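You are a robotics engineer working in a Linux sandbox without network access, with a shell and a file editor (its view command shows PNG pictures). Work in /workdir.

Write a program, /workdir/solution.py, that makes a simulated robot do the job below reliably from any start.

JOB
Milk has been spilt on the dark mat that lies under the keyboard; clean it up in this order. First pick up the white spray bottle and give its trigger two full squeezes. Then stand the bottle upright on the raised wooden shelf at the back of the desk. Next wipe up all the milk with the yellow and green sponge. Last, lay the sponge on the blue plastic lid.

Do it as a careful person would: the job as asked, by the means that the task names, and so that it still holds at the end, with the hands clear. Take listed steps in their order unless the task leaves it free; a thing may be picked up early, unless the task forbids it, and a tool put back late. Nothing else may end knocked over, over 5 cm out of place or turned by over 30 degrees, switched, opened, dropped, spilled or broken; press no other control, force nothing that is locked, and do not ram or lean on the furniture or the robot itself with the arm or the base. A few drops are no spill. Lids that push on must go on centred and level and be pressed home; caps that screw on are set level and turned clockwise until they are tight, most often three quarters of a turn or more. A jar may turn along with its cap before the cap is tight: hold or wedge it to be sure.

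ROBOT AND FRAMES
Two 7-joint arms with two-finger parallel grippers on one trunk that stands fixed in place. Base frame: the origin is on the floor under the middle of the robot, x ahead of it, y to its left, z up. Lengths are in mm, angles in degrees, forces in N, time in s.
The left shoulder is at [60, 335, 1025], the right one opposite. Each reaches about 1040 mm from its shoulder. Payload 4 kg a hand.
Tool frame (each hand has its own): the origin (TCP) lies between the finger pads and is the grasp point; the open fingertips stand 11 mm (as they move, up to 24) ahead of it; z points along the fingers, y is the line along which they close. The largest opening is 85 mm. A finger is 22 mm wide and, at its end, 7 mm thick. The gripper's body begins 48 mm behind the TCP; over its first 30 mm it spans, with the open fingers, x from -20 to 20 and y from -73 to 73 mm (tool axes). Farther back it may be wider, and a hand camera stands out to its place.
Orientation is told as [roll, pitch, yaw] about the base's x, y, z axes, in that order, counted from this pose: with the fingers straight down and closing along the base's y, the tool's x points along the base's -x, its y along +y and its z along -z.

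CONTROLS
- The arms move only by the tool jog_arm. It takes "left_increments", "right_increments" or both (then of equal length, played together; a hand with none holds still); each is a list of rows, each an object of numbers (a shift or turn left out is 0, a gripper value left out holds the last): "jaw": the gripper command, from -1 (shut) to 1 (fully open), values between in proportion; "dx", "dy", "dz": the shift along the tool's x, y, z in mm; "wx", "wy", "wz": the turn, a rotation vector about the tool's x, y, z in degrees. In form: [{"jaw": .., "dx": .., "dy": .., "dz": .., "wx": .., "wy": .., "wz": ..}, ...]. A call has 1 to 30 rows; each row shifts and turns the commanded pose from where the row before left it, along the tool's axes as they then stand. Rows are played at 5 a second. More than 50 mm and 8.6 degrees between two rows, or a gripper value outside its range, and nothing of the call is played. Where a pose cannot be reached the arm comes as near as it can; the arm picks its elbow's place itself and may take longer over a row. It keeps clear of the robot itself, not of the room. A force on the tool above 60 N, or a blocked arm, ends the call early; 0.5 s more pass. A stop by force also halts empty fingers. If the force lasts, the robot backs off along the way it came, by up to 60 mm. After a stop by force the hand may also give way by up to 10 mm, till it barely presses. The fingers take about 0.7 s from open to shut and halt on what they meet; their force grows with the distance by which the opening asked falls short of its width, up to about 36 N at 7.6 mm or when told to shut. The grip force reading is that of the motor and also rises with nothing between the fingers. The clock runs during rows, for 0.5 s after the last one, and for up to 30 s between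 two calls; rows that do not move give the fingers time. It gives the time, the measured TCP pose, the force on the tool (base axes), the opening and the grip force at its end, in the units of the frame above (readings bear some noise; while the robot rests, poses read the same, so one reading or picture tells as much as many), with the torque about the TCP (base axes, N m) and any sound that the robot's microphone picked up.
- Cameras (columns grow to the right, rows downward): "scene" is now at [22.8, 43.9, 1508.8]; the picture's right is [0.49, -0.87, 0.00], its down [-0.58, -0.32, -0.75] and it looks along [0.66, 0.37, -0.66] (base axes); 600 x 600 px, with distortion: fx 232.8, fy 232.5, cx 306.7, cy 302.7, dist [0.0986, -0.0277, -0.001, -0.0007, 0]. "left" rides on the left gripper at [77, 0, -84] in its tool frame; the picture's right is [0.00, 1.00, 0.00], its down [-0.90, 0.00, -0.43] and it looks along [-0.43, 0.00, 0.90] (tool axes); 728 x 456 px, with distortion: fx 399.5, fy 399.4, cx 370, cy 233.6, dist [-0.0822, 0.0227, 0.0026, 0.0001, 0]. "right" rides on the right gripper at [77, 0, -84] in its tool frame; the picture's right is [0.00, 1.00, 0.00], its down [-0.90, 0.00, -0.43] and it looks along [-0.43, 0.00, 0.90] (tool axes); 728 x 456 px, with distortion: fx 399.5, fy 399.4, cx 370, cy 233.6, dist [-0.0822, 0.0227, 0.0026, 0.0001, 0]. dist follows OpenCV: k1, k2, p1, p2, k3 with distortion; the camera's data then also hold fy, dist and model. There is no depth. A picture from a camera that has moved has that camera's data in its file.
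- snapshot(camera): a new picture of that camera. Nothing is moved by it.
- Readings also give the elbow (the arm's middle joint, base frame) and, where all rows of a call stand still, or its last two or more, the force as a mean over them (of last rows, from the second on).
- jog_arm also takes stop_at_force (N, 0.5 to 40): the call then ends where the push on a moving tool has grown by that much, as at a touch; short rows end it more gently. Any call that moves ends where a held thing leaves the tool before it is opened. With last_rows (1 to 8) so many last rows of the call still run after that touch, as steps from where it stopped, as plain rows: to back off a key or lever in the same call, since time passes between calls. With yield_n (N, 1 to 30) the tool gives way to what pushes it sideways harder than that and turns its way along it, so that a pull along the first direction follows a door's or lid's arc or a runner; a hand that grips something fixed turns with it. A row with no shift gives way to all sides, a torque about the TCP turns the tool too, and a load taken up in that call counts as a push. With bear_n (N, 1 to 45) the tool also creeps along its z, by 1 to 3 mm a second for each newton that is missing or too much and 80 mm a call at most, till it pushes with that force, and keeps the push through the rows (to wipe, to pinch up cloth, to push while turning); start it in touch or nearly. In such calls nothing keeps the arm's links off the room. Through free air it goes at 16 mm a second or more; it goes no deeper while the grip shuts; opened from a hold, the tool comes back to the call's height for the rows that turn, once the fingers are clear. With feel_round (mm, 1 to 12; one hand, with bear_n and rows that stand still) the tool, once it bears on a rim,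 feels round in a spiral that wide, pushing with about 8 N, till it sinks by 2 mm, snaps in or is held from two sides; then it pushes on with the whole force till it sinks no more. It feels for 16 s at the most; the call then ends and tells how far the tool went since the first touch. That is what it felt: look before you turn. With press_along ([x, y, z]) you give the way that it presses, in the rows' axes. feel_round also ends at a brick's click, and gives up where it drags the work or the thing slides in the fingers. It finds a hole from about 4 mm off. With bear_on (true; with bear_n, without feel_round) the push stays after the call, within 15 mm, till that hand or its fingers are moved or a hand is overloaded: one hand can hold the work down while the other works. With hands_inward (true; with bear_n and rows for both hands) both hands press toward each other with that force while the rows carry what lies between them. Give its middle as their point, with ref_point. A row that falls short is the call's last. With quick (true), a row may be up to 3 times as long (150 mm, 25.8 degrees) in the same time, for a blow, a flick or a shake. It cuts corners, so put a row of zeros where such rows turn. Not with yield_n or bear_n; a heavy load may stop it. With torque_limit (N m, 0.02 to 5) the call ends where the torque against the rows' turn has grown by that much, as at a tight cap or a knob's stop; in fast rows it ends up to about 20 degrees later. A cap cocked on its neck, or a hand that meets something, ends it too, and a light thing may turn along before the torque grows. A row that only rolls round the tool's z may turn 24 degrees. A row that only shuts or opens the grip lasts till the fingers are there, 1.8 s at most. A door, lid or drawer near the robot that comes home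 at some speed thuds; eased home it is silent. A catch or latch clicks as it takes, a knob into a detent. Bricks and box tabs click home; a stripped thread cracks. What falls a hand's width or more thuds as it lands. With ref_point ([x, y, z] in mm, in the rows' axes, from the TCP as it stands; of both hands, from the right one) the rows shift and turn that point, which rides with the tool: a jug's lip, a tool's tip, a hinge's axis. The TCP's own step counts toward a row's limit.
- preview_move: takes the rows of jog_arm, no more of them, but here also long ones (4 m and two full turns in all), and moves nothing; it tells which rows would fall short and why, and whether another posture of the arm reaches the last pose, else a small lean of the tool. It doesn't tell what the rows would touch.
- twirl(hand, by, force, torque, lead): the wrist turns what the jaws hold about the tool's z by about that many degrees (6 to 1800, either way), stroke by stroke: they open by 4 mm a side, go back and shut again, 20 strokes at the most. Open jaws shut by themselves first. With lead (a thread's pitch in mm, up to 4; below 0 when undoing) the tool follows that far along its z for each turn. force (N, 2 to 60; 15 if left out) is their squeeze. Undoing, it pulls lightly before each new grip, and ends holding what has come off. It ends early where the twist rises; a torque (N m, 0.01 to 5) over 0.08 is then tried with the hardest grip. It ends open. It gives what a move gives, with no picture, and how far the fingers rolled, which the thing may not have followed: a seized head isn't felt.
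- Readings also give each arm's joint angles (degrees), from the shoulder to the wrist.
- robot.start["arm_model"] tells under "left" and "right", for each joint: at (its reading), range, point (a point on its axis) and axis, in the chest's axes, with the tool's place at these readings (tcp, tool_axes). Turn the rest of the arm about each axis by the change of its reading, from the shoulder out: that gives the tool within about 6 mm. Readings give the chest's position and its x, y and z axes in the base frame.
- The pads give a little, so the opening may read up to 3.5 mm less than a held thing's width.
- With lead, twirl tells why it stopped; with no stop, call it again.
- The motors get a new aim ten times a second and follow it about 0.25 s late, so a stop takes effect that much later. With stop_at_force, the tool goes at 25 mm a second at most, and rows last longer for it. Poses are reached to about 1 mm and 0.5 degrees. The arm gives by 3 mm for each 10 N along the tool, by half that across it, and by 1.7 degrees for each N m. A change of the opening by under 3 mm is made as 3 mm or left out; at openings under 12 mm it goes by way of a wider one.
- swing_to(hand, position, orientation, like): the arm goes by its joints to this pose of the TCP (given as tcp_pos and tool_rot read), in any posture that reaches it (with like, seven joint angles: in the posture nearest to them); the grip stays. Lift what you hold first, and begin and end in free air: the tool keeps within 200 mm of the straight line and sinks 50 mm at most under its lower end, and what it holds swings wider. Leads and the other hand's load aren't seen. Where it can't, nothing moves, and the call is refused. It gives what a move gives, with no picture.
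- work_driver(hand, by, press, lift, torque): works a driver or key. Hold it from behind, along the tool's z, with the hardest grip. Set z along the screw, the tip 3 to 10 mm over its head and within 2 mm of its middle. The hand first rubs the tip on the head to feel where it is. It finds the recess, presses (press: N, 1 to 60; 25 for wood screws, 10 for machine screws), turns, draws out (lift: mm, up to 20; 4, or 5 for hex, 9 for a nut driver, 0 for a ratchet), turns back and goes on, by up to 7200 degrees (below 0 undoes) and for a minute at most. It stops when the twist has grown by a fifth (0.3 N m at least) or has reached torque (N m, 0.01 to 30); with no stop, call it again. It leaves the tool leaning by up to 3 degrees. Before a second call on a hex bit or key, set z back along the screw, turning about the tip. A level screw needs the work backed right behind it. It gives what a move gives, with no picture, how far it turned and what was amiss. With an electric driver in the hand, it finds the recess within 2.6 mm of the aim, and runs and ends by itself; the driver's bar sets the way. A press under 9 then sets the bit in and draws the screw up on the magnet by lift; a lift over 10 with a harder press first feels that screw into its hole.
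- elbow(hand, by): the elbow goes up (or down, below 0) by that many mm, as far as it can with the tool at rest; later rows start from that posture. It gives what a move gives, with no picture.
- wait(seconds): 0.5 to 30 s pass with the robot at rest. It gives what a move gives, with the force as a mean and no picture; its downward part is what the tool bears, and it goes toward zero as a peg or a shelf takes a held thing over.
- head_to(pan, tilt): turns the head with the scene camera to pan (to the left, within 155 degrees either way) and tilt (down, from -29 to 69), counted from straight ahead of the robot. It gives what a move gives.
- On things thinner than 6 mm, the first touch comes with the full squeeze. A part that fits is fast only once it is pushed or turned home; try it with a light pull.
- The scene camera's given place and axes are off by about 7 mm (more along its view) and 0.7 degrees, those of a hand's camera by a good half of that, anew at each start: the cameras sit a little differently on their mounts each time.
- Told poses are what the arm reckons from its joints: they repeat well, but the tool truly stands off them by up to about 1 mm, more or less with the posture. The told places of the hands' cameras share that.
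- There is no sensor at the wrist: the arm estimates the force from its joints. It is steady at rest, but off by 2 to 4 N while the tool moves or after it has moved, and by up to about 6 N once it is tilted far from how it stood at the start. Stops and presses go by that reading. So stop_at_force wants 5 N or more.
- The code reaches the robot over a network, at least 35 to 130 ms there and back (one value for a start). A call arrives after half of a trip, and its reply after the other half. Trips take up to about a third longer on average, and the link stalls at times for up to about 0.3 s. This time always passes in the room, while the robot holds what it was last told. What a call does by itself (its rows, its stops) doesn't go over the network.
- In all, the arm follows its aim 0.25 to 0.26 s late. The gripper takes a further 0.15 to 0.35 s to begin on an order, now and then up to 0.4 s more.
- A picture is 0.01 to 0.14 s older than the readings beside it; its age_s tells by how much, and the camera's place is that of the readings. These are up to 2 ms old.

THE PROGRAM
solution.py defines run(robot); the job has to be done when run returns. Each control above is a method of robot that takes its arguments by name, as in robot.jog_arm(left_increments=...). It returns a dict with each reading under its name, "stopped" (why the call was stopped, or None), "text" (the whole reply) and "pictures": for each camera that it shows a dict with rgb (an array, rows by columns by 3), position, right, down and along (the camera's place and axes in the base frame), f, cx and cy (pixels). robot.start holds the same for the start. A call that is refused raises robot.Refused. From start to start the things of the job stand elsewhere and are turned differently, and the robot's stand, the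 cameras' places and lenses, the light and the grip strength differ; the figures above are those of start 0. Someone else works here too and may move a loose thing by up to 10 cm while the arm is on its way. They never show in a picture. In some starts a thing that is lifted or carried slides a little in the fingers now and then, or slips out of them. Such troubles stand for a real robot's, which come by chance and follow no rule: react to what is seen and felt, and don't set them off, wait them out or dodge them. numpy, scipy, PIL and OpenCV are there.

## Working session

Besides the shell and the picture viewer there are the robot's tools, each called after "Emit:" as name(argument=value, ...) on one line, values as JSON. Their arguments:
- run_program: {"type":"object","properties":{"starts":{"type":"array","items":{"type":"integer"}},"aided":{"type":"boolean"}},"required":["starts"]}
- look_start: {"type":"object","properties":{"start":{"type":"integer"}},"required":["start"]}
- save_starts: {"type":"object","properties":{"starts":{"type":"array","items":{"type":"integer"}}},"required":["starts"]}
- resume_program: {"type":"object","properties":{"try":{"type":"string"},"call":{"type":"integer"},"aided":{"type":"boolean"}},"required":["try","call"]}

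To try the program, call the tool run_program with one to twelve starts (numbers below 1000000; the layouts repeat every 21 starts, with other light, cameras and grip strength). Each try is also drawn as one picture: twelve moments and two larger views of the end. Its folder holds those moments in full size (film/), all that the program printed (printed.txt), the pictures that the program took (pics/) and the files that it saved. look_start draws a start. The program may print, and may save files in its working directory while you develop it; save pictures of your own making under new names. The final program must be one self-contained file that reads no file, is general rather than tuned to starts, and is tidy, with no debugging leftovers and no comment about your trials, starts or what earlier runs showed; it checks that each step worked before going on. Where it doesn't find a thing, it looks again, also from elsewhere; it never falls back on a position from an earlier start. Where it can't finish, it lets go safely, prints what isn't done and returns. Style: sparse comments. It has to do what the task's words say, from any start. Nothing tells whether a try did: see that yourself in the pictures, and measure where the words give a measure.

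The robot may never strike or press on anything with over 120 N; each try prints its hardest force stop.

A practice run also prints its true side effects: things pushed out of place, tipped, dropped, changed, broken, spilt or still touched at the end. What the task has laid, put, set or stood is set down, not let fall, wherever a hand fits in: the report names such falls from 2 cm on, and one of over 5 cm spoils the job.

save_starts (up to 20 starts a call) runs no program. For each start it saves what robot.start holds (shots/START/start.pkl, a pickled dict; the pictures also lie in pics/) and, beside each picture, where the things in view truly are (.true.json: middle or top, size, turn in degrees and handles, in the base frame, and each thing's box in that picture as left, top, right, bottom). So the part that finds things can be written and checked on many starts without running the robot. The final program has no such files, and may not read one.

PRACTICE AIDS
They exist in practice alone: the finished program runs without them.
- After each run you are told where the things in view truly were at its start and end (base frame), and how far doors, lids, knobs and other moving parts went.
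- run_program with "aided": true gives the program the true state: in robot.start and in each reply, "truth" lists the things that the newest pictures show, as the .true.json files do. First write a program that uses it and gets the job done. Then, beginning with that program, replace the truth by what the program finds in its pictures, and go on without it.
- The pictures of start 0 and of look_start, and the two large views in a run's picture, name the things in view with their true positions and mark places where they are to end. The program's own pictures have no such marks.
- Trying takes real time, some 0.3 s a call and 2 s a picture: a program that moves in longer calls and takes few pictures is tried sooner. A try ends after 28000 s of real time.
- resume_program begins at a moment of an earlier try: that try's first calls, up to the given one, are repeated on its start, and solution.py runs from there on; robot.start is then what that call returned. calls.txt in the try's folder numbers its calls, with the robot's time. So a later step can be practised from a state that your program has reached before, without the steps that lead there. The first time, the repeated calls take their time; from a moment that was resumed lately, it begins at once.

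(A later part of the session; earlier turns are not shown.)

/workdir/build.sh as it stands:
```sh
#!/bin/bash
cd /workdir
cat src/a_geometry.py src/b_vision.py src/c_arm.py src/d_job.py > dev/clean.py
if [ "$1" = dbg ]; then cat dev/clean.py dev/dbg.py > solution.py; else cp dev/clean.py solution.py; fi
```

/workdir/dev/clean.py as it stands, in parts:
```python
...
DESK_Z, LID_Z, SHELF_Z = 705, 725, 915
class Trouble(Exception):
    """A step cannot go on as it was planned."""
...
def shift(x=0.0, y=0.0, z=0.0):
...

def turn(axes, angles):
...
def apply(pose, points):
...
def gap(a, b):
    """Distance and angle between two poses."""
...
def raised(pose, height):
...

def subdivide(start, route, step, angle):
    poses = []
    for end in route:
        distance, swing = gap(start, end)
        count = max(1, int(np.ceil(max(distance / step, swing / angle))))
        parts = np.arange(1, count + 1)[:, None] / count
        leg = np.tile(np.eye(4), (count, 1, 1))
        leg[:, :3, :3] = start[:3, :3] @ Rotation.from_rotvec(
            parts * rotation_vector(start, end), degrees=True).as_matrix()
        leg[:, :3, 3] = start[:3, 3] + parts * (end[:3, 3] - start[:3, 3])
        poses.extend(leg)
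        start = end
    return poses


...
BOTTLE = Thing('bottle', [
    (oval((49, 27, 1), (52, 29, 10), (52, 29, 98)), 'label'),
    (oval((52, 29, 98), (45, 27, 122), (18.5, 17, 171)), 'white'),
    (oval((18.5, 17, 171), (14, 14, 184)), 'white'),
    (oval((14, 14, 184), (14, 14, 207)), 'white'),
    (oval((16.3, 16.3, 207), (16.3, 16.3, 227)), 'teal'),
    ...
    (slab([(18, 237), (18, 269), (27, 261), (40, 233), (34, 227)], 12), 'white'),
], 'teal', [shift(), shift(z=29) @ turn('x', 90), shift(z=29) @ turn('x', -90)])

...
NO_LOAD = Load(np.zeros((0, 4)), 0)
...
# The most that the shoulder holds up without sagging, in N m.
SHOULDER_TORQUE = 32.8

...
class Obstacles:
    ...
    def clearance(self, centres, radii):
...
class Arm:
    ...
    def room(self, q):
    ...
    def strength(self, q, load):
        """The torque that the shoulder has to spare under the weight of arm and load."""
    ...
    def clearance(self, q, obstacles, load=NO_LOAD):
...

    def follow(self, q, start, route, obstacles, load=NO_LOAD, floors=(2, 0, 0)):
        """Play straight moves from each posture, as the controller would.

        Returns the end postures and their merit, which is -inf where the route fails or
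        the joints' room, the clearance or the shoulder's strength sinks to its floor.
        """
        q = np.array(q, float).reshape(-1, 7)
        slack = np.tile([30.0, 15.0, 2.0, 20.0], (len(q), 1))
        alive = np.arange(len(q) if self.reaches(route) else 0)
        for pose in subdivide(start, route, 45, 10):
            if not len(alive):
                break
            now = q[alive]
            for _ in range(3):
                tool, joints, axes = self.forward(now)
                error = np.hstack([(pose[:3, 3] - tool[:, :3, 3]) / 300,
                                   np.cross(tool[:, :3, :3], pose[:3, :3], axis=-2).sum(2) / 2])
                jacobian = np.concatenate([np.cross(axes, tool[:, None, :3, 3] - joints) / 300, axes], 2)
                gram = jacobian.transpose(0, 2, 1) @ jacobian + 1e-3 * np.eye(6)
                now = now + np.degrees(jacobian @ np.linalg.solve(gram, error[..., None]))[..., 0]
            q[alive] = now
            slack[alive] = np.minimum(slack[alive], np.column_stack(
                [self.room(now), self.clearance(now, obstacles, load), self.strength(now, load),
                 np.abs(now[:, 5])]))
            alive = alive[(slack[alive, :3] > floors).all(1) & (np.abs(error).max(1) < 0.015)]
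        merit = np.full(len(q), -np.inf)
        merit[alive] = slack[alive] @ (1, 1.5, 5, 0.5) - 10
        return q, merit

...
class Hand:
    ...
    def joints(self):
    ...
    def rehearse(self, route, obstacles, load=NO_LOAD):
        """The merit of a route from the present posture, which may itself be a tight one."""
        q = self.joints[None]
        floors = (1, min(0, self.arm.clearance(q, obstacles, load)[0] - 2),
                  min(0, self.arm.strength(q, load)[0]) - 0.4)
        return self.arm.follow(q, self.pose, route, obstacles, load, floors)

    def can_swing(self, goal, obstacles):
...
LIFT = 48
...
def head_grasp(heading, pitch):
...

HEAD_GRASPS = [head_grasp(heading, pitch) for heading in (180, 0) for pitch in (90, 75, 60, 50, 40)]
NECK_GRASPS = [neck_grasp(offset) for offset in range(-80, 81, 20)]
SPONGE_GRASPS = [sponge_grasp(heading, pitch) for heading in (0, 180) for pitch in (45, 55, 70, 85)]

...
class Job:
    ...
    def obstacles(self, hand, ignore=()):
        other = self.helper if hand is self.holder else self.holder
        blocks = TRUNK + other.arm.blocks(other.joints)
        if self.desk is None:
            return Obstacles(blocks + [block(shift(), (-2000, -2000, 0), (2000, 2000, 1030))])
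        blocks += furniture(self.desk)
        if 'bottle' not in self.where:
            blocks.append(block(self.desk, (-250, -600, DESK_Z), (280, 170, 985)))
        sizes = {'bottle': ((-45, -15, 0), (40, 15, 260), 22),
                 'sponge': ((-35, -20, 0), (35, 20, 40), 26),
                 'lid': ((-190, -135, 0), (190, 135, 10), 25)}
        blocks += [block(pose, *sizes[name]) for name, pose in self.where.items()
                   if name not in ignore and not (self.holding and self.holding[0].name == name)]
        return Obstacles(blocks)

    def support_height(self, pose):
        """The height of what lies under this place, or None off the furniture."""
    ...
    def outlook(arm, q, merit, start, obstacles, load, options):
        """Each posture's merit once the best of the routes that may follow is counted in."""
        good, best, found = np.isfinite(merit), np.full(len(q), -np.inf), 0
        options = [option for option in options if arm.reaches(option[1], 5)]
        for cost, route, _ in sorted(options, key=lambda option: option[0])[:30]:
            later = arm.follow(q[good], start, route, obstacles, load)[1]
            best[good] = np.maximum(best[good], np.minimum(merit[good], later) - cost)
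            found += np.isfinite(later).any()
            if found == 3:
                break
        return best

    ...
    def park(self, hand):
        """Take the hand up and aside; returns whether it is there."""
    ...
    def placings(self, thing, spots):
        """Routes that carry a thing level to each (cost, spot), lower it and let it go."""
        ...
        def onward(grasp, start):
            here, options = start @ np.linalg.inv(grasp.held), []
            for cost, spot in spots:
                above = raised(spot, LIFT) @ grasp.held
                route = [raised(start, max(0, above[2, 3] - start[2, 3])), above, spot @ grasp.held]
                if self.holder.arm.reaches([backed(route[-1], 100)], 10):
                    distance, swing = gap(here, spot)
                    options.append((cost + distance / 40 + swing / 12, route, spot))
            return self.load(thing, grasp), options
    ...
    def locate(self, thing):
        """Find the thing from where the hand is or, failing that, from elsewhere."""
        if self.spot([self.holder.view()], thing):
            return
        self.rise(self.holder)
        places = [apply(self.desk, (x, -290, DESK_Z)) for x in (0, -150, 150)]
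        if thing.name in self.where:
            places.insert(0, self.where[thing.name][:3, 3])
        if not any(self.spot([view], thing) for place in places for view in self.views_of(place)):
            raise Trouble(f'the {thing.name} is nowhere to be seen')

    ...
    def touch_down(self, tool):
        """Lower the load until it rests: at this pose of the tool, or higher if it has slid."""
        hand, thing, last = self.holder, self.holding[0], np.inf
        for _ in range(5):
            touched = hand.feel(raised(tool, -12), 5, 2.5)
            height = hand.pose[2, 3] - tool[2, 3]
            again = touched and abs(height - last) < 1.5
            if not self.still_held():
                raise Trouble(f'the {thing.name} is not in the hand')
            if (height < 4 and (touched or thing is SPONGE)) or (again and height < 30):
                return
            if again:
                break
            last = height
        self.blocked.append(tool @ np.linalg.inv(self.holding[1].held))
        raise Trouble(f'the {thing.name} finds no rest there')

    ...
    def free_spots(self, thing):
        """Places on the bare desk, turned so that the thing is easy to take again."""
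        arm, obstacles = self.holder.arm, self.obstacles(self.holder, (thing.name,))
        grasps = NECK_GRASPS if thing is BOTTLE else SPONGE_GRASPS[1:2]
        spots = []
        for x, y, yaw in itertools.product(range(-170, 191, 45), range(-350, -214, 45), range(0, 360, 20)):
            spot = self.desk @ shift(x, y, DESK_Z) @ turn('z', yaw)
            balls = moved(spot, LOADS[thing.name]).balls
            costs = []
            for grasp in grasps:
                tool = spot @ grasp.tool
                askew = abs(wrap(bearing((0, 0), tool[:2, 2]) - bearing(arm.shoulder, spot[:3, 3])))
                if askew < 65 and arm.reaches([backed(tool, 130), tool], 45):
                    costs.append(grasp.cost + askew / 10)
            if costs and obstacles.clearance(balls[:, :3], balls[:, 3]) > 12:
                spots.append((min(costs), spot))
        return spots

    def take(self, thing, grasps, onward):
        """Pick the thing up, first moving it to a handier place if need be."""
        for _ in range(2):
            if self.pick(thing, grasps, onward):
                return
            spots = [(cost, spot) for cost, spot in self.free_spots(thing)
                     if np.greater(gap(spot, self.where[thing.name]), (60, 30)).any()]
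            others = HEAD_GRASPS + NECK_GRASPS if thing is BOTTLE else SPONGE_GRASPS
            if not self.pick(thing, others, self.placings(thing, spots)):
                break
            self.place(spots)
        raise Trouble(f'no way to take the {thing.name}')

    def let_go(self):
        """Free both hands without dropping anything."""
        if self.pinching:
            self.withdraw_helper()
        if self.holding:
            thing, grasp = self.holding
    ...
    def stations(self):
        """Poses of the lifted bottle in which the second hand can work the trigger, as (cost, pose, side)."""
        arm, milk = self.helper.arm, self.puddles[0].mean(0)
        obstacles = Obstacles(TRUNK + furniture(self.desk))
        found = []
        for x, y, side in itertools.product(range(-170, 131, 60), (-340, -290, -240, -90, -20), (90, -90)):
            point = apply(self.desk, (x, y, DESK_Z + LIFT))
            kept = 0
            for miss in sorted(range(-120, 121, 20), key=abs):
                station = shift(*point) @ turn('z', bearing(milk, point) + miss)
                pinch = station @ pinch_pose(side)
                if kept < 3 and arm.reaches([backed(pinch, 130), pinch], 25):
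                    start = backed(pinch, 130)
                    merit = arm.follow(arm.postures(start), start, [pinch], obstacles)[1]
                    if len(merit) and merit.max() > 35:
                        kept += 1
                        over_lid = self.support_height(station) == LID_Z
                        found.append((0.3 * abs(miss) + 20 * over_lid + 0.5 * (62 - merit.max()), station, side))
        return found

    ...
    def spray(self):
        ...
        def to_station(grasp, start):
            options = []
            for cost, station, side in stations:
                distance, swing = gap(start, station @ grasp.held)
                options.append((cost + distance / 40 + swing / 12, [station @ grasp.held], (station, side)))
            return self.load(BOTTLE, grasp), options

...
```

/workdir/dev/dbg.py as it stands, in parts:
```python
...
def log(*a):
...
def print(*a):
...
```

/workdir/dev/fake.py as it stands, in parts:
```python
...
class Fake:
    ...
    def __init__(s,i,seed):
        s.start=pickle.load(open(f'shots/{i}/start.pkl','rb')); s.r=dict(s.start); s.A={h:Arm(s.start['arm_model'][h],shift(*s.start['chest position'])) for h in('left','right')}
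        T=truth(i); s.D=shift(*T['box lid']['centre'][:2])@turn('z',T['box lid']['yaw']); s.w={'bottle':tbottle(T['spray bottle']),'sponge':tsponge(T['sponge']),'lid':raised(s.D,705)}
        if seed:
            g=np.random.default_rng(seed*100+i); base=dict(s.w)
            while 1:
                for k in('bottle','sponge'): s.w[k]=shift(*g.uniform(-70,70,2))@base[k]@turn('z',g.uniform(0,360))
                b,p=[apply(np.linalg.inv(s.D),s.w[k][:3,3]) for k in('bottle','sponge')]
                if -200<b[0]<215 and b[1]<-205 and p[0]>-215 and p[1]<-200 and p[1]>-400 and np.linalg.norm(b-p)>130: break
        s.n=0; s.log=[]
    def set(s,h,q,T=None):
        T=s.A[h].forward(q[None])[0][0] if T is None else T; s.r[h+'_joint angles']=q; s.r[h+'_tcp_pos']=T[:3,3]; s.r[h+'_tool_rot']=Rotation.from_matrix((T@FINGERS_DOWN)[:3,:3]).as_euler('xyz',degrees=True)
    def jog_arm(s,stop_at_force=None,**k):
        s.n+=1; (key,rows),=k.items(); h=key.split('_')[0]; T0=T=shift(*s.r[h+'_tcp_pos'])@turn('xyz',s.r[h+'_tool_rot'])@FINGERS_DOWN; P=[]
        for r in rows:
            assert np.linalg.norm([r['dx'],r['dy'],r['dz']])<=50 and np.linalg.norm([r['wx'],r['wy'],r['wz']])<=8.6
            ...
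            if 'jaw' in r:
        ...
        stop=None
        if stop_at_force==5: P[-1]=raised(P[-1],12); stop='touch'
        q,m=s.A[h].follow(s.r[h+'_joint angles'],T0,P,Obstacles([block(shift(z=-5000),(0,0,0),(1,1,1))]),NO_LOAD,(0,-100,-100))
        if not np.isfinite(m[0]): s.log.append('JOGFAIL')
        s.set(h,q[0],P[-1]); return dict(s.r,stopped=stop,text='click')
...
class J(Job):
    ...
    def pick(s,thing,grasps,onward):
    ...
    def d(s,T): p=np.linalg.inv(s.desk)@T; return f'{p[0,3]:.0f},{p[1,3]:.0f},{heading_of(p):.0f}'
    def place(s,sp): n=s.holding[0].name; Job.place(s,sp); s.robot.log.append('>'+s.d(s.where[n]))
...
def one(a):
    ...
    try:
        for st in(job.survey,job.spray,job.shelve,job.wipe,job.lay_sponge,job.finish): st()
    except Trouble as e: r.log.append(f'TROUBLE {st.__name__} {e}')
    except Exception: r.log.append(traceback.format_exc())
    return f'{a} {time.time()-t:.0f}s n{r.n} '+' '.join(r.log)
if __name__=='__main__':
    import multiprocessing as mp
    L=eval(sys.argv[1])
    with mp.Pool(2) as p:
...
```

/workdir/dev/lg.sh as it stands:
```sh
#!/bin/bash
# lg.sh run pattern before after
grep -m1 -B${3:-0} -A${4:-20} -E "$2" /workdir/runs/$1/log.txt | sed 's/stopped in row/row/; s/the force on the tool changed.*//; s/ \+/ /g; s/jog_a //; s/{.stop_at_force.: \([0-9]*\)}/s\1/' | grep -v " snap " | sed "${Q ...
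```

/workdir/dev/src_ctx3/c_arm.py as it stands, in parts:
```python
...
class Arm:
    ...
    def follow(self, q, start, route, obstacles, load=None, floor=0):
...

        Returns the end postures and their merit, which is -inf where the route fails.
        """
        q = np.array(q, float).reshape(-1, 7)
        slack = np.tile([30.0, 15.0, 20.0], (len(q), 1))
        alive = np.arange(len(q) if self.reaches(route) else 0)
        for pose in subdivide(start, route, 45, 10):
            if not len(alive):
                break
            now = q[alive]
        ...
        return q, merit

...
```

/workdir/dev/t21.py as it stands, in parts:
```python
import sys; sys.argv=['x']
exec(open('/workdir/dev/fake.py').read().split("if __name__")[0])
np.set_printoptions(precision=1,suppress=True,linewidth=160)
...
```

```bash
cd /workdir; dev/lg.sh 017_start31 "left the tool" 7 8; echo ....; dev/lg.sh 017_start31 "has slid" 14 8; echo; echo ==== 32; dev/lg.sh 017_start32 "fault sq" 1 26
```

```text
[11 22s] l 4 [ 736.3 506.4 1014.4] F [-0.7 -1.3 0.2] w 85.1 g 0.0 
[13 23s] spot bottle [764.3 513.8 705. ] h-167 up0 err [-1.8 0.6 0. ] -0.5
[14 24s] l 2 [746.9 509. 992.5] F [0.7 1.1 1. ] w 85.1 g 0.1 
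[15 26s] l 8 s12 [762.5 514. 960.5] F [ 0.4 -0.5 1.8] w 85.1 g 0.1 
[16 29s] l 6 jaw0 [762.3 513.3 961.2] F [ 0.1 -1.2 1.2] w 24.1 g 32.2 
[16 29s] carry no 1
[17 30s] l 5 [ 763.4 513.9 1009.3] F [ 0.5 -1.6 0.9] w 0.0 g 26.1 STOP row 5 (left hand): the held thing left the tool; the commanded pose is now the 
[17 30s] PRINT Trouble while squeezing the trigger twice: the left arm did not get there: row 5 (left hand): the held thing left the tool; the command
[17 30s] let_go
[17 30s] release
[18 33s] l 6 jaw85 [ 763.4 513.6 1009.1] F [ 1.3 -0.7 0. ] w 84.7 g 0.1 
[19 35s] l 6 [ 699.3 500. 1121.9] F [ 2.2 -0.5 0.3] w 84.7 g 0.2 
[21 36s] spot bottle [765.6 510.8 705. ] h-166 up0 err [-1.5 -0.5 0. ] -0.5
[21 36s] spray
....
[28 43s] spot bottle [768.3 512.3 705. ] h-167 up0 err [1.2 1. 0. ] -0.5
[29 45s] l 2 [750.3 507.9 992. ] F [0.9 0.2 2. ] w 84.7 g 0.1 
[30 47s] l 7 s12 [767. 512.6 961.5] F [1.3 0.7 1.2] w 84.7 g 0.2 
[31 49s] l 6 jaw0 [766.9 512.5 961.5] F [0.8 0.6 1.7] w 24.1 g 31.9 
[31 49s] carry no 2
[32 51s] l 5 [ 767.8 511. 1007.7] F [-1. -0.9 -8.3] w 24.1 g 31.9 
[32 51s] carry no 3
[33 54s] l 13 [ 572.2 426.6 1011.1] F [ 1.5 0.1 -7.3] w 24.1 g 31.7 
[34 60s] r 21 [482.6 330.4 970.2] F [-3. 0.8 -0.6] w 85.1 g 0.1 
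[35 62s] r 6 jaw76 [482.2 331.7 970.2] F [-2.7 1.1 -0.3] w 76.2 g 0.0 
[36 63s] r 1 [481.5 330.3 968.7] F [-2.3 1.9 -0.1] w 76.2 g 0.1 
[38 64s] hanging ('[571.6 428.3 721.2] h129 up1', 'vs expected', array([ -1.5, 2. , -32.9]), np.float64(0.5)) true [574.0, 423.0, 855.0]
[38 64s] PRINT Trouble while squeezing the trigger twice: the bottle has slid in the fingers.
[38 64s] let_go
[39 66s] r 6 jaw76 [482. 330. 968.8] F [-2.8 1.9 -0.6] w 76.2 g 0.2 
[40 68s] r 6 [381.3 248. 980.9] F [-0.9 0.7 -0.5] w 76.2 g 0.2 
[40 68s] place
[40 68s] carry no 4
[41 69s] l 2 [ 572.8 426.4 1042.9] F [-0.2 -0.2 -7.6] w 24.1 g 31.9 
[42 71s] l 4 [ 564.6 389.4 1041.8] F [ 1.3 1.4 -6.5] w 24.1 g 32.3 
[42 71s] touch_down

==== 32
[35 60s] r 6 jaw76 [665.5 341. 958.7] F [-0.5 -1.3 -2.3] w 76.3 g 0.0 
[35 60s] PRINT fault sq
[36 62s] MOVED box lid [474.0, 516.0, 717.0] [463.0, 527.0, 717.0]
[36 62s] l 6 jaw45 [ 657.4 356.2 1009.7] F [0.7 1.5 0.8] w 44.5 g 0.1 
[37 64s] l 6 jaw0 [ 657.5 356.5 1009.4] F [0.9 1.5 0.9] w 0.0 g 32.8 
[37 64s] squeeze
[38 67s] r 6 jaw65 [663.3 339.8 931.7] F [-0.4 -2.5 -5.7] w 65.2 g 0.2 STOP row 6 (right hand): the arm was blocked (hand on something outside); the c
[39 69s] r 4 jaw49 [660.6 345.7 925. ] F [-0.6 -1.3 -1.2] w 54.4 g 35.3 STOP row 4 (right hand): the arm was blocked; the commanded pose is now the me
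[40 71s] r 6 jaw38 [660.9 345.2 925.2] F [ 0. -2.1 -1.1] w 54.4 g 35.1 STOP row 6 (right hand): the arm was blocked; the commanded pose is now the mea
[42 73s] r 4 jaw65 [663.5 339. 925.7] F [-0.1 -2.7 -5.3] w 65.5 g 0.1 STOP row 4 (right hand): the arm was blocked (hand on something outside); the co
[43 75s] r 6 jaw76 [663.9 338.7 925.7] F [-0.7 -2.9 -5.1] w 76.3 g 0.0 STOP row 6 (right hand): the arm was blocked (hand on something outside); the c
[44 77s] r 6 jaw76 [663.7 338.5 925. ] F [-0.4 -2. -1.9] w 76.3 g 0.5 
[45 80s] r 16 s20 [663.1 341.3 883.9] F [-1.8 1.4 7. ] w 76.9 g 2.2 
[46 82s] r 6 [549.6 280.1 889.6] F [ 1.8 -1.3 -5. ] w 76.3 g 0.0 
[46 82s] PRINT Trouble while squeezing the trigger twice: the right arm did not get there: it fell short.
[46 82s] let_go
[47 84s] r 6 jaw76 [549. 280.9 891.1] F [ 1.7 -1.2 -5.2] w 76.3 g 0.1 
[48 88s] r 16 s20 [545.8 282. 846.4] F [-3.7 -1.3 1.6] w 76.9 g 1.5 
[49 90s] r 6 [432.4 222.4 859.4] F [ 0.1 -1.8 -1.9] w 76.3 g 0.1 
[49 90s] release
[50 92s] l 6 jaw85 [ 657.4 356.4 1009.5] F [0.9 1. 1. ] w 85.1 g 0.0 
[51 94s] l 4 [ 657.2 356.3 1109. ] F [ 1. -1.8 0.8] w 85.1 g 0.0 
[53 95s] spot bottle NONE 
[53 95s] rise left
[54 98s] l 10 [ 369.2 509.9 1103.7] F [ 1. -1. 0.8] w 85.1 g 0.1 
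```

```bash
cd /workdir; grep -E "PRINT|spot|approach|pick" runs/017_start26/log.txt | sed -n 8,32p | cut -c1-130; grep -E "PRINT fault" runs/017_start{25,28,30,31}/log.txt
```

```text
[18 28s] spot bottle [ 358.1 -786.1  705. ] h99 up0 err [ 0.5 -0.   0. ] 0.0
[21 31s] spot bottle [ 358.1 -784.6  705. ] h98 up0 err [0.5 1.5 0. ] -1.1
[67 110s] spot bottle [ 235.5 -692.9  705. ] h34 up0 err [-0.9 -0.7  0. ] -0.5
[67 110s] pick bottle
[76 128s] spot bottle [ 235.  -693.5  705. ] h34 up0 err [-1.5 -1.2  0. ] -0.5
[79 131s] spot bottle [ 235.  -693.5  705. ] h34 up0 err [-1.5 -1.2  0. ] -0.5
[85 142s] PRINT fault drop bottle [ 246.  -693.2 1155.6]
[88 147s] PRINT Trouble while standing the bottle on the shelf: the bottle is not in the hand.
[92 152s] spot bottle NONE 
[98 160s] spot bottle NONE 
[101 163s] spot bottle [-155.4 -805.6  734. ] h90 up90 err [-291.6  -46.5  110. ] -14.0
[101 163s] pick bottle
[109 180s] spot bottle NONE 
[112 182s] spot bottle NONE 
[116 190s] spot bottle NONE 
[119 193s] spot bottle [ 290.  -803.9  734. ] h90 up90 err [153.7 -44.8 110. ] -14.0
[119 193s] approach FAILED
[123 199s] spot bottle NONE 
[126 201s] spot bottle NONE 
[130 209s] spot bottle NONE 
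[133 212s] spot bottle NONE 
[141 228s] spot bottle NONE 
[148 243s] spot bottle NONE 
[151 246s] spot bottle NONE 
[154 249s] spot bottle NONE 
runs/017_start25/log.txt:[20 38s] PRINT fault drop bottle [ 591.1  232.3 1009.7]
runs/017_start28/log.txt:[21 38s] PRINT fault drop bottle [ 668.   303.3 1010.3]
runs/017_start30/log.txt:[94 173s] PRINT fault drop sponge [694.6  51.7 857.7]
runs/017_start31/log.txt:[127 210s] PRINT fault drop sponge [705.8 282.9 859.3]
```

```bash
cd /workdir; ls runs/017_start26/pics | grep png | sed -n 12,22p | tr '\n' ' '; cat dev/mont.py; F=$(ls runs/017_start26/pics/*.png | sed -n 15,20p); echo $F | sed 's/runs[^ ]*pics.//g'; python3 dev/mont.py 3 0.6 $F
```

```text
062_left.png 069_left.png 085_right.png 097_right.png 100_right.png 115_right.png 122_right.png 125_scene.png 134_right.png 138_right.png 142_right.png import sys,glob
from PIL import Image
def mont(files,out,cols=2,scale=1):
    ims=[Image.open(f).convert('RGB') for f in files]
    w=int(max(i.width for i in ims)*scale);h=int(max(i.height for i in ims)*scale)
    W=Image.new('RGB',(w*cols,h*((len(ims)+cols-1)//cols)))
    for k,i in enumerate(ims): W.paste(i.resize((int(i.width*scale),int(i.height*scale)),Image.LANCZOS),((k%cols)*w,(k//cols)*h))
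    W.save(out)
if __name__=='__main__': mont(sys.argv[3:],'/workdir/pics/m.png',int(sys.argv[1]),float(sys.argv[2]))
097_right.png 100_right.png 115_right.png 122_right.png 125_scene.png 134_right.png
```

View /workdir/pics/m.png

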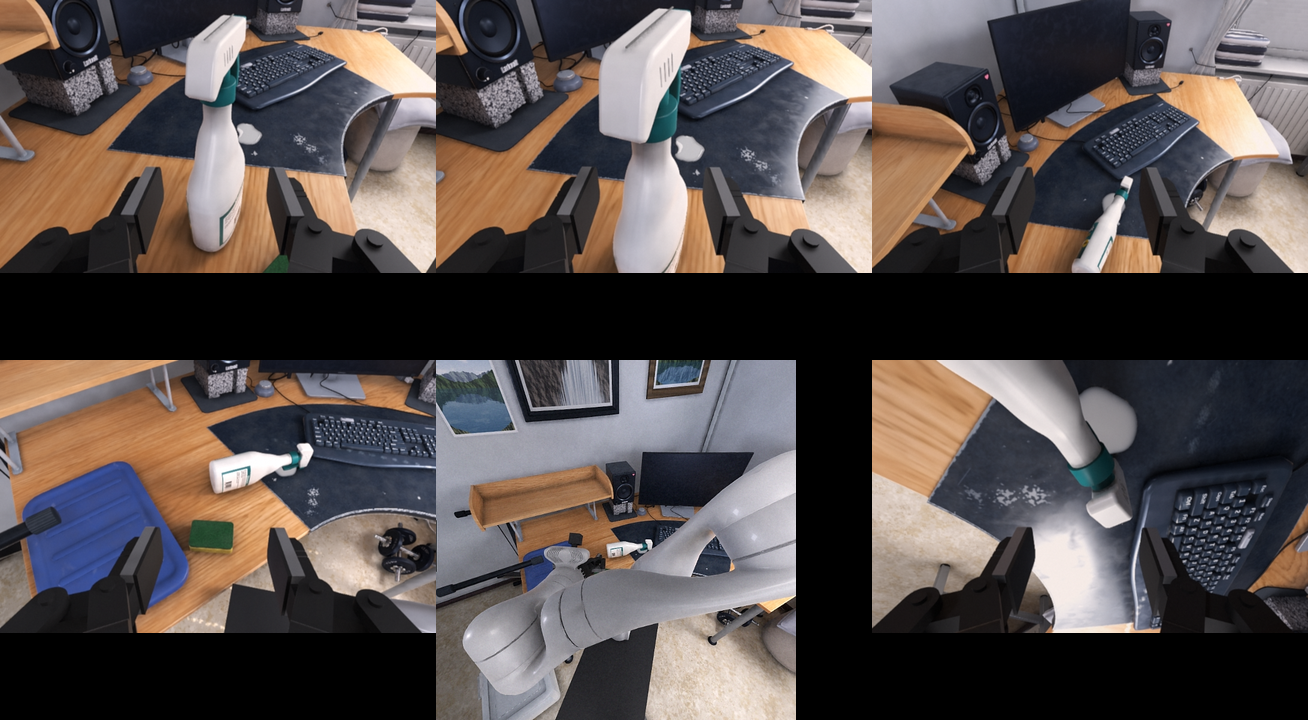

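```bash
cd /workdir; python3 - <<'E'
from dev.ed import *
sub(B,"], 'teal', [shift(), shift(z=29) @ turn('x', 90), shift(z=29) @ turn('x', -90)])","], 'teal', [shift()])")
sub(C,'''obstacles, load=NO_LOAD, floors=(2, 0, 0)):''','''obstacles, load=NO_LOAD, given=False):''')
sub(C,'''        Returns the end postures and their merit, which is -inf where the route fails or
        the joints' room, the clearance or the shoulder's strength sinks to its floor.
        """
        q = np.array(q, float).reshape(-1, 7)
''','''        Returns the end postures and their merit, which is -inf where the route fails.
        A given posture may be a tight one already, but must not get any tighter.
        """
        q = np.array(q, float).reshape(-1, 7)
        floors = np.tile([2.0, 0.0, 0.0], (len(q), 1))
        if given:
            floors = np.minimum(floors, self.margins(q, obstacles, load)[:, :3] - (1, 2, 0.4))
''')
sub(C,'''            slack[alive] = np.minimum(slack[alive], np.column_stack(
                [self.room(now), self.clearance(now, obstacles, load), self.strength(now, load),
                 np.abs(now[:, 5])]))
            alive = alive[(slack[alive, :3] > floors).all(1) & (np.abs(error).max(1) < 0.015)]
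''','''            slack[alive] = np.minimum(slack[alive], self.margins(now, obstacles, load))
            alive = alive[(slack[alive, :3] > floors[alive]).all(1) & (np.abs(error).max(1) < 0.015)]
''')
sub(C,'''    def follow(self''','''    def margins(self, q, obstacles, load):
        """What is left to the joints' ends, to the obstacles, of strength and to a straight wrist."""
        return np.column_stack([self.room(q), self.clearance(q, obstacles, load),
                                self.strength(q, load), np.abs(q[:, 5])])

    def follow(self''')
sub(C,'''        """The merit of a route from the present posture, which may itself be a tight one."""
        q = self.joints[None]
        floors = (1, min(0, self.arm.clearance(q, obstacles, load)[0] - 2),
                  min(0, self.arm.strength(q, load)[0]) - 0.4)
        return self.arm.follow(q, self.pose, route, obstacles, load, floors)
''','''        return self.arm.follow(self.joints, self.pose, route, obstacles, load, given=True)
''')
sub(D,"later = arm.follow(q[good], start, route, obstacles, load)[1]","later = arm.follow(q[good], start, route, obstacles, load, given=True)[1]")
sub(A,'''def subdivide(''','''def over(start, end):
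    """A route that does its level part at the height of its higher end."""
    rise = end[2, 3] - start[2, 3]
    return [end] if abs(rise) < 5 else [raised(start, rise) if rise > 0 else raised(end, -rise), end]


def subdivide(''')
sub(D,'''                above = raised(spot, LIFT) @ grasp.held
                route = [raised(start, max(0, above[2, 3] - start[2, 3])), above, spot @ grasp.held]
''','''                route = over(start, raised(spot, LIFT) @ grasp.held) + [spot @ grasp.held]
''')
sub(D,'''                options.append((cost + distance / 40 + swing / 12, [station @ grasp.held], (station, side)))
''','''                options.append((cost + distance / 40 + swing / 12, over(start, station @ grasp.held),
                                (station, side)))
''')
sub(D,'''        for x, y, side in itertools.product(range(-170, 131, 60), (-340, -290, -240, -90, -20), (90, -90)):
            point = apply(self.desk, (x, y, DESK_Z + LIFT))
            kept = 0
''','''        for x, y, side in itertools.product(range(-170, 131, 60), (-340, -290, -240, -90, -20), (90, -90)):
            height = self.support_height(self.desk @ shift(x, y))
            point, kept = apply(self.desk, (x, y, height + LIFT)), 0
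''')
sub(D,'''                        over_lid = self.support_height(station) == LID_Z
                        found.append((0.3 * abs(miss) + 20 * over_lid + 0.5 * (62 - merit.max()), station, side))
''','''                        cost = 0.3 * abs(miss) + 20 * (height == LID_Z) + 0.5 * (62 - merit.max())
                        found.append((cost, station, side))
''')
sub(D,"'lid': ((-190, -135, 0), (190, 135, 10), 25)}","'lid': ((-190, -135, 0), (190, 135, 48), 25)}")
sub(D,"(again and height < 30)","(again and height < 38)")
sub(D,'''            self.place(spots)
        raise Trouble(f'no way to take the {thing.name}')
''','''            self.place(spots)
        self.locate(thing)
        raise Trouble(f'no way to take the {thing.name}')
''')
sub(D,'''raise Trouble(f'the {thing.name} is nowhere to be seen')''','''raise Trouble(f'the {thing.name} is not seen standing anywhere')''')
sub('dev/fake.py',"NO_LOAD,(0,-100,-100))","NO_LOAD,True)")
E
./build.sh dbg; python3 dev/fake.py "[(i,0) for i in range(21)]" | cut -c1-150;  python3 dev/fake.py "[(i,s) for i in range(21) for s in (4,5,6,7)]" | grep -E "TROUBLE|Trace|JOGFAIL|RISE" | cut -c1-220
```

```text
(0, 0) 4s n80 b(0,60) ST[-50,-240,65 miss -20] >-80,-260,40 bN(-160,15) >360,-110,100 s(0,55) rub-134,-537,-79 >0,-35,20
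(1, 0) 4s n78 b(180,75) ST[10,-240,73 miss 0] >10,-260,80 bN(180,15) >360,-110,120 s(0,55) rub-134,-492,-94 >0,-70,-140
(2, 0) 3s n70 b(180,75) ST[10,-290,69 miss 0] >10,-305,80 bN(180,15) >385,-110,140 s(180,70) rub-145,-519,-68 >-0,-35,20
(3, 0) 4s n91 b(0,60) ST[70,-240,-58 miss -120] >55,-215,20 bN(-120,15) >410,-110,60 s(180,55) rub-145,-517,-69 >0,-35,20
(4, 0) 3s n80 b(180,75) ST[-50,-240,85 miss 0] >-80,-260,80 bN(160,15) >410,-110,160 s(180,55) rub-134,-533,-83 >-0,-35,80
(5, 0) 5s n80 b(180,75) ST[-110,-290,39 miss -60] >-80,-350,80 bN(180,15) >385,-110,140 s(0,45) rub-127,-458,-119 >-70,-0,-60
(6, 0) 5s n87 b(180,75) ST[-110,-290,-141 miss 120] >-35,-260,-140 bN(-160,15) >410,-110,-160 s(180,55) rub-2,-528,61 >0,-35,80
(7, 0) 4s n89 b(0,75) ST[-50,-240,65 miss -20] >-35,-260,40 bN(-160,15) >360,-110,100 s(180,55) rub-134,-537,-79 >0,-35,20
(8, 0) 4s n75 b(0,75) ST[10,-240,53 miss -20] >-35,-215,20 bN(-140,15) >385,-110,80 s(0,55) rub-134,-531,-84 >0,-35,20
(9, 0) 4s n71 b(0,75) ST[10,-240,53 miss -20] >-35,-260,20 bN(-140,15) >385,-110,80 s(0,55) rub-134,-531,-84 >0,-35,20
(10, 0) 4s n75 b(180,60) ST[-50,-240,85 miss 0] >-80,-260,100 bN(180,15) >385,-110,160 s(180,70) rub-144,-516,-70 >0,-35,20
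(11, 0) 3s n70 b(180,90) ST[10,-240,73 miss 0] >-35,-260,80 bN(180,15) >385,-110,140 s(180,70) rub-141,-508,-78 >0,-70,-80
(12, 0) 4s n89 b(0,90) ST[-50,-290,84 miss 0] >-125,-260,80 bN(160,15) >410,-110,140 s(180,70) rub-145,-519,-68 >-0,-35,20
(13, 0) 4s n103 nopick bN(-120,15) >145,-305,80 b(180,60) ST[-50,-290,84 miss 0] >-80,-305,80 bN(160,15) >410,-110,140 s(180,70) rub-145,-519,-68 >-0,
(14, 0) 3s n83 b(0,50) ST[-50,-20,67 miss -20] >-35,-215,20 bN(-140,15) >410,-110,80 s(180,55) rub-145,-517,-69 >0,-35,20
(15, 0) 4s n84 b(180,90) ST[-50,-240,85 miss 0] >-125,-260,80 bN(160,15) >385,-110,160 s(180,55) rub-145,-517,-69 >0,-35,20
(16, 0) 4s n82 b(0,75) ST[-50,-240,65 miss -20] >-35,-260,60 bN(180,15) >360,-110,120 s(180,70) rub-141,-508,-78 >0,-70,-80
(17, 0) 4s n84 b(0,60) ST[-50,-240,65 miss -20] >10,-260,40 bN(-160,15) >410,-110,100 s(180,70) rub-131,-554,-68 >-0,-35,20
(18, 0) 4s n78 b(0,75) ST[-50,-240,65 miss -20] >-35,-215,20 bN(-140,15) >360,-110,100 s(180,55) rub-146,-523,-64 >0,-35,20
(19, 0) 3s n73 b(180,90) ST[-170,-290,114 miss 0] >-170,-305,100 bN(140,15) >385,-110,180 s(0,55) rub-135,-520,-93 >0,-70,-140
(20, 0) 4s n87 b(180,75) ST[-110,-290,39 miss -60] >-80,-350,80 bN(180,15) >385,-110,160 s(0,45) rub-127,-458,-119 >-70,-0,-60
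(1, 6) 4s n91 b(0,60) ST[70,-340,-70 miss -120] >55,-260,-120 bN(140,15) >360,-30,-120 JOGFAIL s(180,55) rub-134,-492,-94 >-70,-35,-100
(10, 5) 5s n84 b(0,60) ST[-110,-240,78 miss -20] >-170,-260,60 bN(180,15) >385,-110,140 s(180,55) rub-136,-501,-85 >-35,-70,-80 JOGFAIL
```

```bash
cd /workdir; cat > dev/t22.py <<'E'
import sys; sys.argv=['x']
exec(open('/workdir/dev/fake.py').read().split("if __name__")[0])
np.set_printoptions(precision=1,suppress=True,linewidth=160)
ob=J.best_carry
def bc(s,load,options,ignore=()):
    if options and isinstance(options[0][2],tuple):
        o=s.obstacles(s.holder,ignore)
        for c,route,(st,side) in sorted(options,key=lambda o:o[0])[:9]:
            q,m=s.holder.rehearse(route,o,load); print(round(c),s.d(st),st[2,3],side,m,s.holder.arm.margins(q,o,load))
    return ob(s,load,options,ignore)
J.best_carry=bc
for a in (3,5,6): print(one((a,0))[:100])
E
python3 dev/t22.py
```

```text
8 70,-340,50 753.0 -90 [-inf] [[24.5 10.9 -0.1 82.1]]
8 70,-290,57 753.0 -90 [-inf] [[24.5 10.9 -0.1 82.1]]
8 70,-240,62 753.0 -90 [-inf] [[24.5 10.9 -0.1 82.1]]
10 10,-340,64 753.0 -90 [-inf] [[24.5 10.9 -0.1 82.1]]
11 10,-290,69 753.0 -90 [-inf] [[24.5 10.9 -0.1 82.1]]
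11 10,-240,73 753.0 -90 [-inf] [[24.5 10.9 -0.1 82.1]]
13 -50,-290,84 753.0 -90 [-inf] [[24.5 10.9 -0.1 82.1]]
13 -50,-240,85 753.0 -90 [-inf] [[24.5 10.9 -0.1 82.1]]
13 -50,-340,82 753.0 -90 [-inf] [[24.5 10.9 -0.1 82.1]]
(3, 0) 4s n91 b(0,60) ST[70,-240,-58 miss -120] >55,-215,20 bN(-120,15) >410,-110,60 s(180,55) rub-1
31 10,-90,79 773.0 -90 [56.5] [[35.  11.  13.9 82. ]]
32 -110,-290,39 753.0 -90 [62.5] [[41.9 18.6 20.8 75.1]]
32 10,-20,80 773.0 -90 [-inf] [[ 31.3 -14.8  12.4  85.7]]
32 -110,-240,38 753.0 -90 [-inf] [[40.2 -0.2 20.9 76.8]]
32 -50,-20,87 773.0 -90 [56.5] [[36.5 11.  15.6 80.5]]
38 10,-90,59 773.0 -90 [55.4] [[28.9 11.  13.1 88.1]]
38 -50,-90,67 773.0 -90 [56.5] [[34.9 11.  16.7 82.1]]
39 -110,-90,75 773.0 -90 [56.5] [[38.3 11.  20.  78.7]]
40 10,-20,60 773.0 -90 [-inf] [[ 25.4 -12.8  11.6  91.6]]
(5, 0) 5s n80 b(180,75) ST[-110,-290,39 miss -60] >-80,-350,80 bN(180,15) >385,-110,140 s(0,45) rub-
38 -110,-240,38 753.0 -90 [32.9] [[  5.1  11.9  17.4 111.9]]
38 -110,-290,39 753.0 -90 [35.9] [[  3.4  24.1  16.9 113.6]]
40 10,-90,79 773.0 -90 [49.5] [[23.  11.  13.1 85.5]]
41 -170,-290,-146 753.0 90 [38.5] [[23.2  3.5 30.  61.1]]
41 10,-20,80 773.0 -90 [-inf] [[ 22.6 -14.8  11.7  88.9]]
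41 -170,-240,-150 753.0 90 [-inf] [[19.3 -2.  32.  58.4]]
42 -50,-20,87 773.0 -90 [52.5] [[29.3 11.  15.4 84.2]]
45 -170,-240,30 753.0 -90 [-inf] [[  8.6  -2.   18.8 108.4]]
45 -110,-290,-141 753.0 90 [62.5] [[30.5 24.1 27.2 61. ]]
(6, 0) 5s n87 b(180,75) ST[-110,-290,-141 miss 120] >-35,-260,-140 bN(-160,15) >410,-110,-160 s(180,
```

```bash
cd /workdir; python3 - <<'E'
from dev.ed import *
sub(D,"(190, 135, 48), 25)}","(190, 135, 44), 25)}")
sub(D,"cost = 0.3 * abs(miss) + 20 * (height == LID_Z) + 0.5 * (62 - merit.max())","cost = max(0.3 * abs(miss), 0.6 * abs(miss) - 9) + 20 * (height == LID_Z) - 0.5 * merit.max()")
sub(D,"found.append((cost, station, side))","found.append((31 + cost, station, side))")
sub(C,"SHOULDER_TORQUE = 32.8","SHOULDER_TORQUE = 33.4")
sub(C,"[30.0, 15.0, 2.0, 20.0]","[30.0, 15.0, 2.5, 20.0]")
sub(C,"(1, 1.5, 5, 0.5) - 10","(1, 1.5, 4, 0.5) - 10")
E
./build.sh dbg; python3 dev/fake.py "[(i,0) for i in range(21)]" | cut -c1-150;  python3 dev/fake.py "[(i,s) for i in range(21) for s in (4,5,6,7)]" | grep -E "TROUBLE|Trace|JOGFAIL|RISE|miss -?(1..|[4-9].)\]" | cut -c1-220
```

```text
(0, 0) 4s n80 b(0,60) ST[-50,-240,65 miss -20] >-80,-260,40 bN(-160,15) >360,-110,100 s(0,55) rub-134,-537,-79 >0,-35,20
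(1, 0) 4s n72 b(180,75) ST[10,-240,73 miss 0] >10,-260,80 bN(180,15) >385,-30,140 s(0,55) rub-134,-492,-94 >0,-70,-140
(2, 0) 4s n70 b(180,75) ST[10,-290,69 miss 0] >10,-305,80 bN(180,15) >410,-110,140 s(180,70) rub-145,-519,-68 >-0,-35,20
(3, 0) 4s n89 b(0,50) ST[-50,-20,87 miss 0] >10,-215,20 bN(-140,15) >410,-110,80 s(180,55) rub-145,-517,-69 >0,-35,20
(4, 0) 3s n80 b(180,75) ST[-50,-240,85 miss 0] >-80,-260,80 bN(160,15) >410,-110,160 s(180,55) rub-134,-533,-83 >-0,-35,80
(5, 0) 4s n82 b(180,75) ST[10,-90,79 miss 0] >10,-260,100 bN(180,15) >385,-110,140 s(0,45) rub-127,-458,-119 >-70,-0,-60
(6, 0) 4s n88 b(180,60) ST[-50,-20,87 miss 0] >55,-260,120 bN(160,15) >410,-110,160 s(0,45) rub-127,-458,-119 >-70,-0,-60
(7, 0) 4s n89 b(0,75) ST[-50,-240,65 miss -20] >-35,-260,40 bN(-160,15) >360,-110,100 s(180,55) rub-134,-537,-79 >0,-35,20
(8, 0) 4s n75 b(0,75) ST[10,-240,53 miss -20] >-35,-215,20 bN(-140,15) >385,-110,80 s(0,55) rub-134,-531,-84 >0,-35,20
(9, 0) 4s n71 b(0,75) ST[10,-240,53 miss -20] >-35,-260,20 bN(-140,15) >385,-110,80 s(0,55) rub-134,-531,-84 >0,-35,20
(10, 0) 4s n75 b(180,60) ST[-50,-240,85 miss 0] >-80,-260,100 bN(180,15) >385,-110,160 s(180,70) rub-144,-516,-70 >0,-35,20
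(11, 0) 4s n70 b(180,90) ST[10,-240,73 miss 0] >-35,-260,80 bN(180,15) >385,-110,140 s(180,70) rub-141,-508,-78 >0,-70,-80
(12, 0) 4s n89 b(0,90) ST[-50,-290,84 miss 0] >-125,-260,80 bN(160,15) >410,-110,140 s(180,70) rub-145,-519,-68 >-0,-35,20
(13, 0) 4s n103 nopick bN(-120,15) >145,-305,80 b(180,60) ST[-50,-290,84 miss 0] >-80,-305,80 bN(160,15) >410,-110,140 s(180,70) rub-145,-519,-68 >-0,
(14, 0) 3s n83 b(0,50) ST[-50,-20,67 miss -20] >-35,-215,20 bN(-140,15) >410,-110,80 s(180,55) rub-145,-517,-69 >0,-35,20
(15, 0) 4s n84 b(180,90) ST[-50,-240,85 miss 0] >-125,-260,80 bN(160,15) >385,-110,160 s(180,55) rub-145,-517,-69 >0,-35,20
(16, 0) 4s n82 b(0,75) ST[-50,-240,65 miss -20] >-35,-260,60 bN(180,15) >385,-110,120 s(180,70) rub-141,-508,-78 >0,-70,-80
(17, 0) 3s n84 b(0,60) ST[-50,-240,65 miss -20] >10,-260,40 bN(-160,15) >410,-110,100 s(180,70) rub-131,-554,-68 >-0,-35,20
(18, 0) 3s n78 b(0,75) ST[-50,-240,65 miss -20] >-35,-215,20 bN(-140,15) >360,-110,100 s(180,55) rub-146,-523,-64 >0,-35,20
(19, 0) 3s n73 b(180,90) ST[-170,-290,114 miss 0] >-170,-305,100 bN(140,15) >385,-110,180 s(0,55) rub-135,-520,-93 >0,-70,-140
(20, 0) 4s n82 b(180,75) ST[10,-90,79 miss 0] >10,-260,100 bN(180,15) >410,-110,160 s(0,55) rub-127,-458,-119 >-35,-70,-80
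(1, 5) 1s n24 b(0,40) TROUBLE spray the second hand cannot get to the trigger
(3, 5) 3s n90 b(0,40) ST[130,-290,-73 miss -120] >55,-260,-120 bN(140,15) >385,-110,-140 s(0,55) rub-134,-531,-84 >0,-70,-140
(9, 5) 3s n81 b(0,40) ST[-170,-340,-161 miss 80] >-80,-350,-140 bN(140,15) >385,-110,-140 s(180,55) rub-145,-517,-69 >0,-35,20
(10, 5) 5s n84 b(0,60) ST[-110,-240,78 miss -20] >-170,-260,60 bN(180,15) >385,-110,140 s(180,55) rub-136,-501,-85 >-35,-70,-80 JOGFAIL
```

```bash
cd /workdir; python3 - <<'E'
from dev.ed import *
sub(D,'''        hand, thing, last = self.holder, self.holding[0], np.inf
        for _ in range(5):
''','''        hand, (thing, grasp), last = self.holder, self.holding, np.inf
        spot = tool @ np.linalg.inv(grasp.held)
        # Only on the shelf is nothing loose that a high touch could be on.
        leeway = 40 if spot[2, 3] > SHELF_Z - 1 else 20
        for _ in range(5):
''')
sub(D,"(again and height < 38)","(again and height < leeway)")
sub(D,"self.blocked.append(tool @ np.linalg.inv(self.holding[1].held))","self.blocked.append(spot)")
sub('dev/fake.py',"""        for st in(job.survey,job.spray,job.shelve,job.wipe,job.lay_sponge,job.finish): st()
""","""        for st in(job.survey,job.spray,job.shelve,job.wipe,job.lay_sponge,job.finish):
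            for k in range(6):
                try: st(); break
                except Trouble as e:
                    if k==5: raise
                    r.log.append(f'RETRY({e})'); job.let_go()
""")
E
./build.sh dbg; python3 dev/fake.py "[(1,5)]+[(i,s) for i in range(21) for s in range(8,18)]" > dev/o.txt; wc -l dev/o.txt; grep -E "TROUBLE|Trace|RETRY|RISE" dev/o.txt | cut -c1-260; grep -c JOGFAIL dev/o.txt
```

```text
211 dev/o.txt
(1, 5) 8s n109 b(0,40) RETRY(the second hand cannot get to the trigger) >-35,-350,20 b(0,40) RETRY(the second hand cannot get to the trigger) >-35,-350,20 b(0,40) RETRY(the second hand cannot get to the trigger) >-35,-350,20 b(0,40) RETRY(the second hand canno
(3, 13) 5s n97 nopick bN(-120,15) >190,-350,80 nopick bN(-140,15) >145,-305,80 RETRY(no way to take the bottle) b(180,50) ST[70,-240,62 miss 0] >55,-260,80 bN(180,15) >385,-110,120 s(180,55) rub-134,-531,-84 >0,-35,20
(6, 8) 3s n75 nopick bN(-140,15) >145,-350,80 b(180,50) ST[10,-90,79 miss 0] >10,-260,120 bN(160,15) >410,-110,180 nopick nopick RETRY(no way to take the sponge) nopick nopick RETRY(no way to take the sponge) nopick nopick RETRY(no way to take the sponge) nopi
(6, 11) 3s n66 b(0,75) ST[10,-90,79 miss 0] >10,-260,100 bN(180,15) >410,-110,160 nopick nopick RETRY(no way to take the sponge) nopick nopick RETRY(no way to take the sponge) nopick nopick RETRY(no way to take the sponge) nopick nopick RETRY(no way to take th
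(13, 11) 7s n110 b(0,40) RETRY(the second hand cannot get to the trigger) >-125,-215,20 b(0,90) ST[-110,-240,98 miss 0] >-125,-260,80 bN(160,15) >410,-110,140 s(180,55) rub-138,-503,-83 >-0,-35,80
2
```

```bash
cd /workdir; python3 - <<'E'
from dev.ed import *
sub(D,'''        """Pick the thing up, first moving it to a handier place if need be."""
        for _ in range(2):
            if self.pick(thing, grasps, onward):
                return
            spots = [(cost, spot) for cost, spot in self.free_spots(thing)
                     if np.greater(gap(spot, self.where[thing.name]), (60, 30)).any()]
            others = HEAD_GRASPS + NECK_GRASPS if thing is BOTTLE else SPONGE_GRASPS
            if not self.pick(thing, others, self.placings(thing, spots)):
                break
            self.place(spots)
        self.locate(thing)
        raise Trouble(f'no way to take the {thing.name}')
''','''        """Pick the thing up, first moving it to a handier place if need be."""
        for moves_left in (2, 1, 0):
            if self.pick(thing, grasps, onward):
                return
            spots = [(cost, spot) for cost, spot in self.free_spots(thing)
                     if np.greater(gap(spot, self.where[thing.name]), (60, 30)).any()]
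            others = BOTTLE_GRASPS if thing is BOTTLE else SPONGE_GRASPS
            if not moves_left or not self.pick(thing, others, self.placings(thing, spots)):
                break
            self.place(spots)
        name, before = self.holder.name, self.where[thing.name]
        self.locate(thing)
        if gap(before, self.where[thing.name])[0] < 15:
            self.park(self.holder)
            self.holder, self.helper = self.helper, self.holder
        raise Trouble(f'the {name} hand has no way to take the {thing.name}')
''')
sub(D,"for pitch in (90, 75, 60, 50, 40)]","for pitch in (90, 75, 60, 50)]")
sub(D,'''SPONGE_GRASPS = [''','''BOTTLE_GRASPS = HEAD_GRASPS + NECK_GRASPS + [head_grasp(heading, 40) for heading in (180, 0)]
SPONGE_GRASPS = [''')
sub(D,"range(-170, 191, 45)","range(-170, 146, 45)")
sub('dev/fake.py',"        s.n=0; s.log=[]","        s.n=0; s.log=[]\n        if seed: s.log.append('B%s S%s'%(np.round(b[:2]),np.round(p[:2])))")
E
./build.sh dbg; python3 dev/fake.py "[(1,5),(3,5),(9,5)]+[(i,s) for i in range(21) for s in range(8,18)]+[(i,s) for i in (5,6,20) for s in range(20,40)]" > dev/o.txt; wc -l dev/o.txt; grep -E "TROUBLE|Trace|RETRY|RISE" dev/o.txt | cut -c1-360; grep -c JOGFAIL dev/o.txt
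```

```text
Still running in the background as job /tmp/bash_jobs.1000/b22f286aa650 (pid 5999).
```

```bash
cat /tmp/bash_jobs.1000/b22f286aa650/stdout | sed 's/has no way to take the/noway/g'; cd /workdir; head -3 dev/o.txt | cut -c1-200
```

```text
291 dev/o.txt
(6, 8) 3s n76 B[ 212. -326.] S[-210. -218.] nopick bN(-140,15) >145,-350,80 b(180,50) ST[10,-90,79 miss 0] >10,-260,120 bN(160,15) >410,-110,180 nopick nopick RETRY(the right hand noway sponge) Traceback (most recent call last):
(6, 11) 2s n67 B[ 173. -222.] S[-209. -227.] b(0,75) ST[10,-90,79 miss 0] >10,-260,100 bN(180,15) >410,-110,160 nopick nopick RETRY(the right hand noway sponge) Traceback (most recent call last):
(6, 30) 8s n106 B[ 158. -357.] S[-165. -282.] b(180,75) RETRY(the second hand cannot get to the trigger) >-80,-350,80 b(180,75) ST[-110,-20,74 miss -20] >10,-260,100 bN(180,15) >410,-110,140 s(180,45) rub-127,-458,-119 >-70,-0,-60
(6, 36) 6s n99 B[ 115. -292.] S[-188. -227.] b(180,75) RETRY(the second hand cannot get to the trigger) >-80,-305,100 b(180,90) ST[10,-90,79 miss 0] >10,-260,100 bN(180,15) >410,-110,140 s(180,45) rub-127,-458,-119 >-70,-0,-60
3
(1, 5) 5s n91 B[ 162. -288.] S[ -91. -264.] b(0,50) ST[70,-340,-70 miss -120] >55,-260,-120 bN(140,15) >385,-30,-120 s(180,55) rub-134,-537,-79 >0,-35,20
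(3, 5) 4s n85 B[ 174. -278.] S[ -90. -247.] nopick bN(120,15) >145,-260,160 b(180,50) ST[70,-240,62 miss 0] >55,-260,80 bN(180,15) >385,-110,120 s(0,55) rub-134,-531,-84 >0,-35,20
(9, 5) 5s n90 B[  78. -234.] S[-159. -245.] nopick bN(140,15) >100,-215,-160 b(180,60) ST[70,-240,62 miss 0] >55,-260,80 bN(180,15) >385,-110,120 s(180,55) rub-145,-517,-69 >0,-35,20
```

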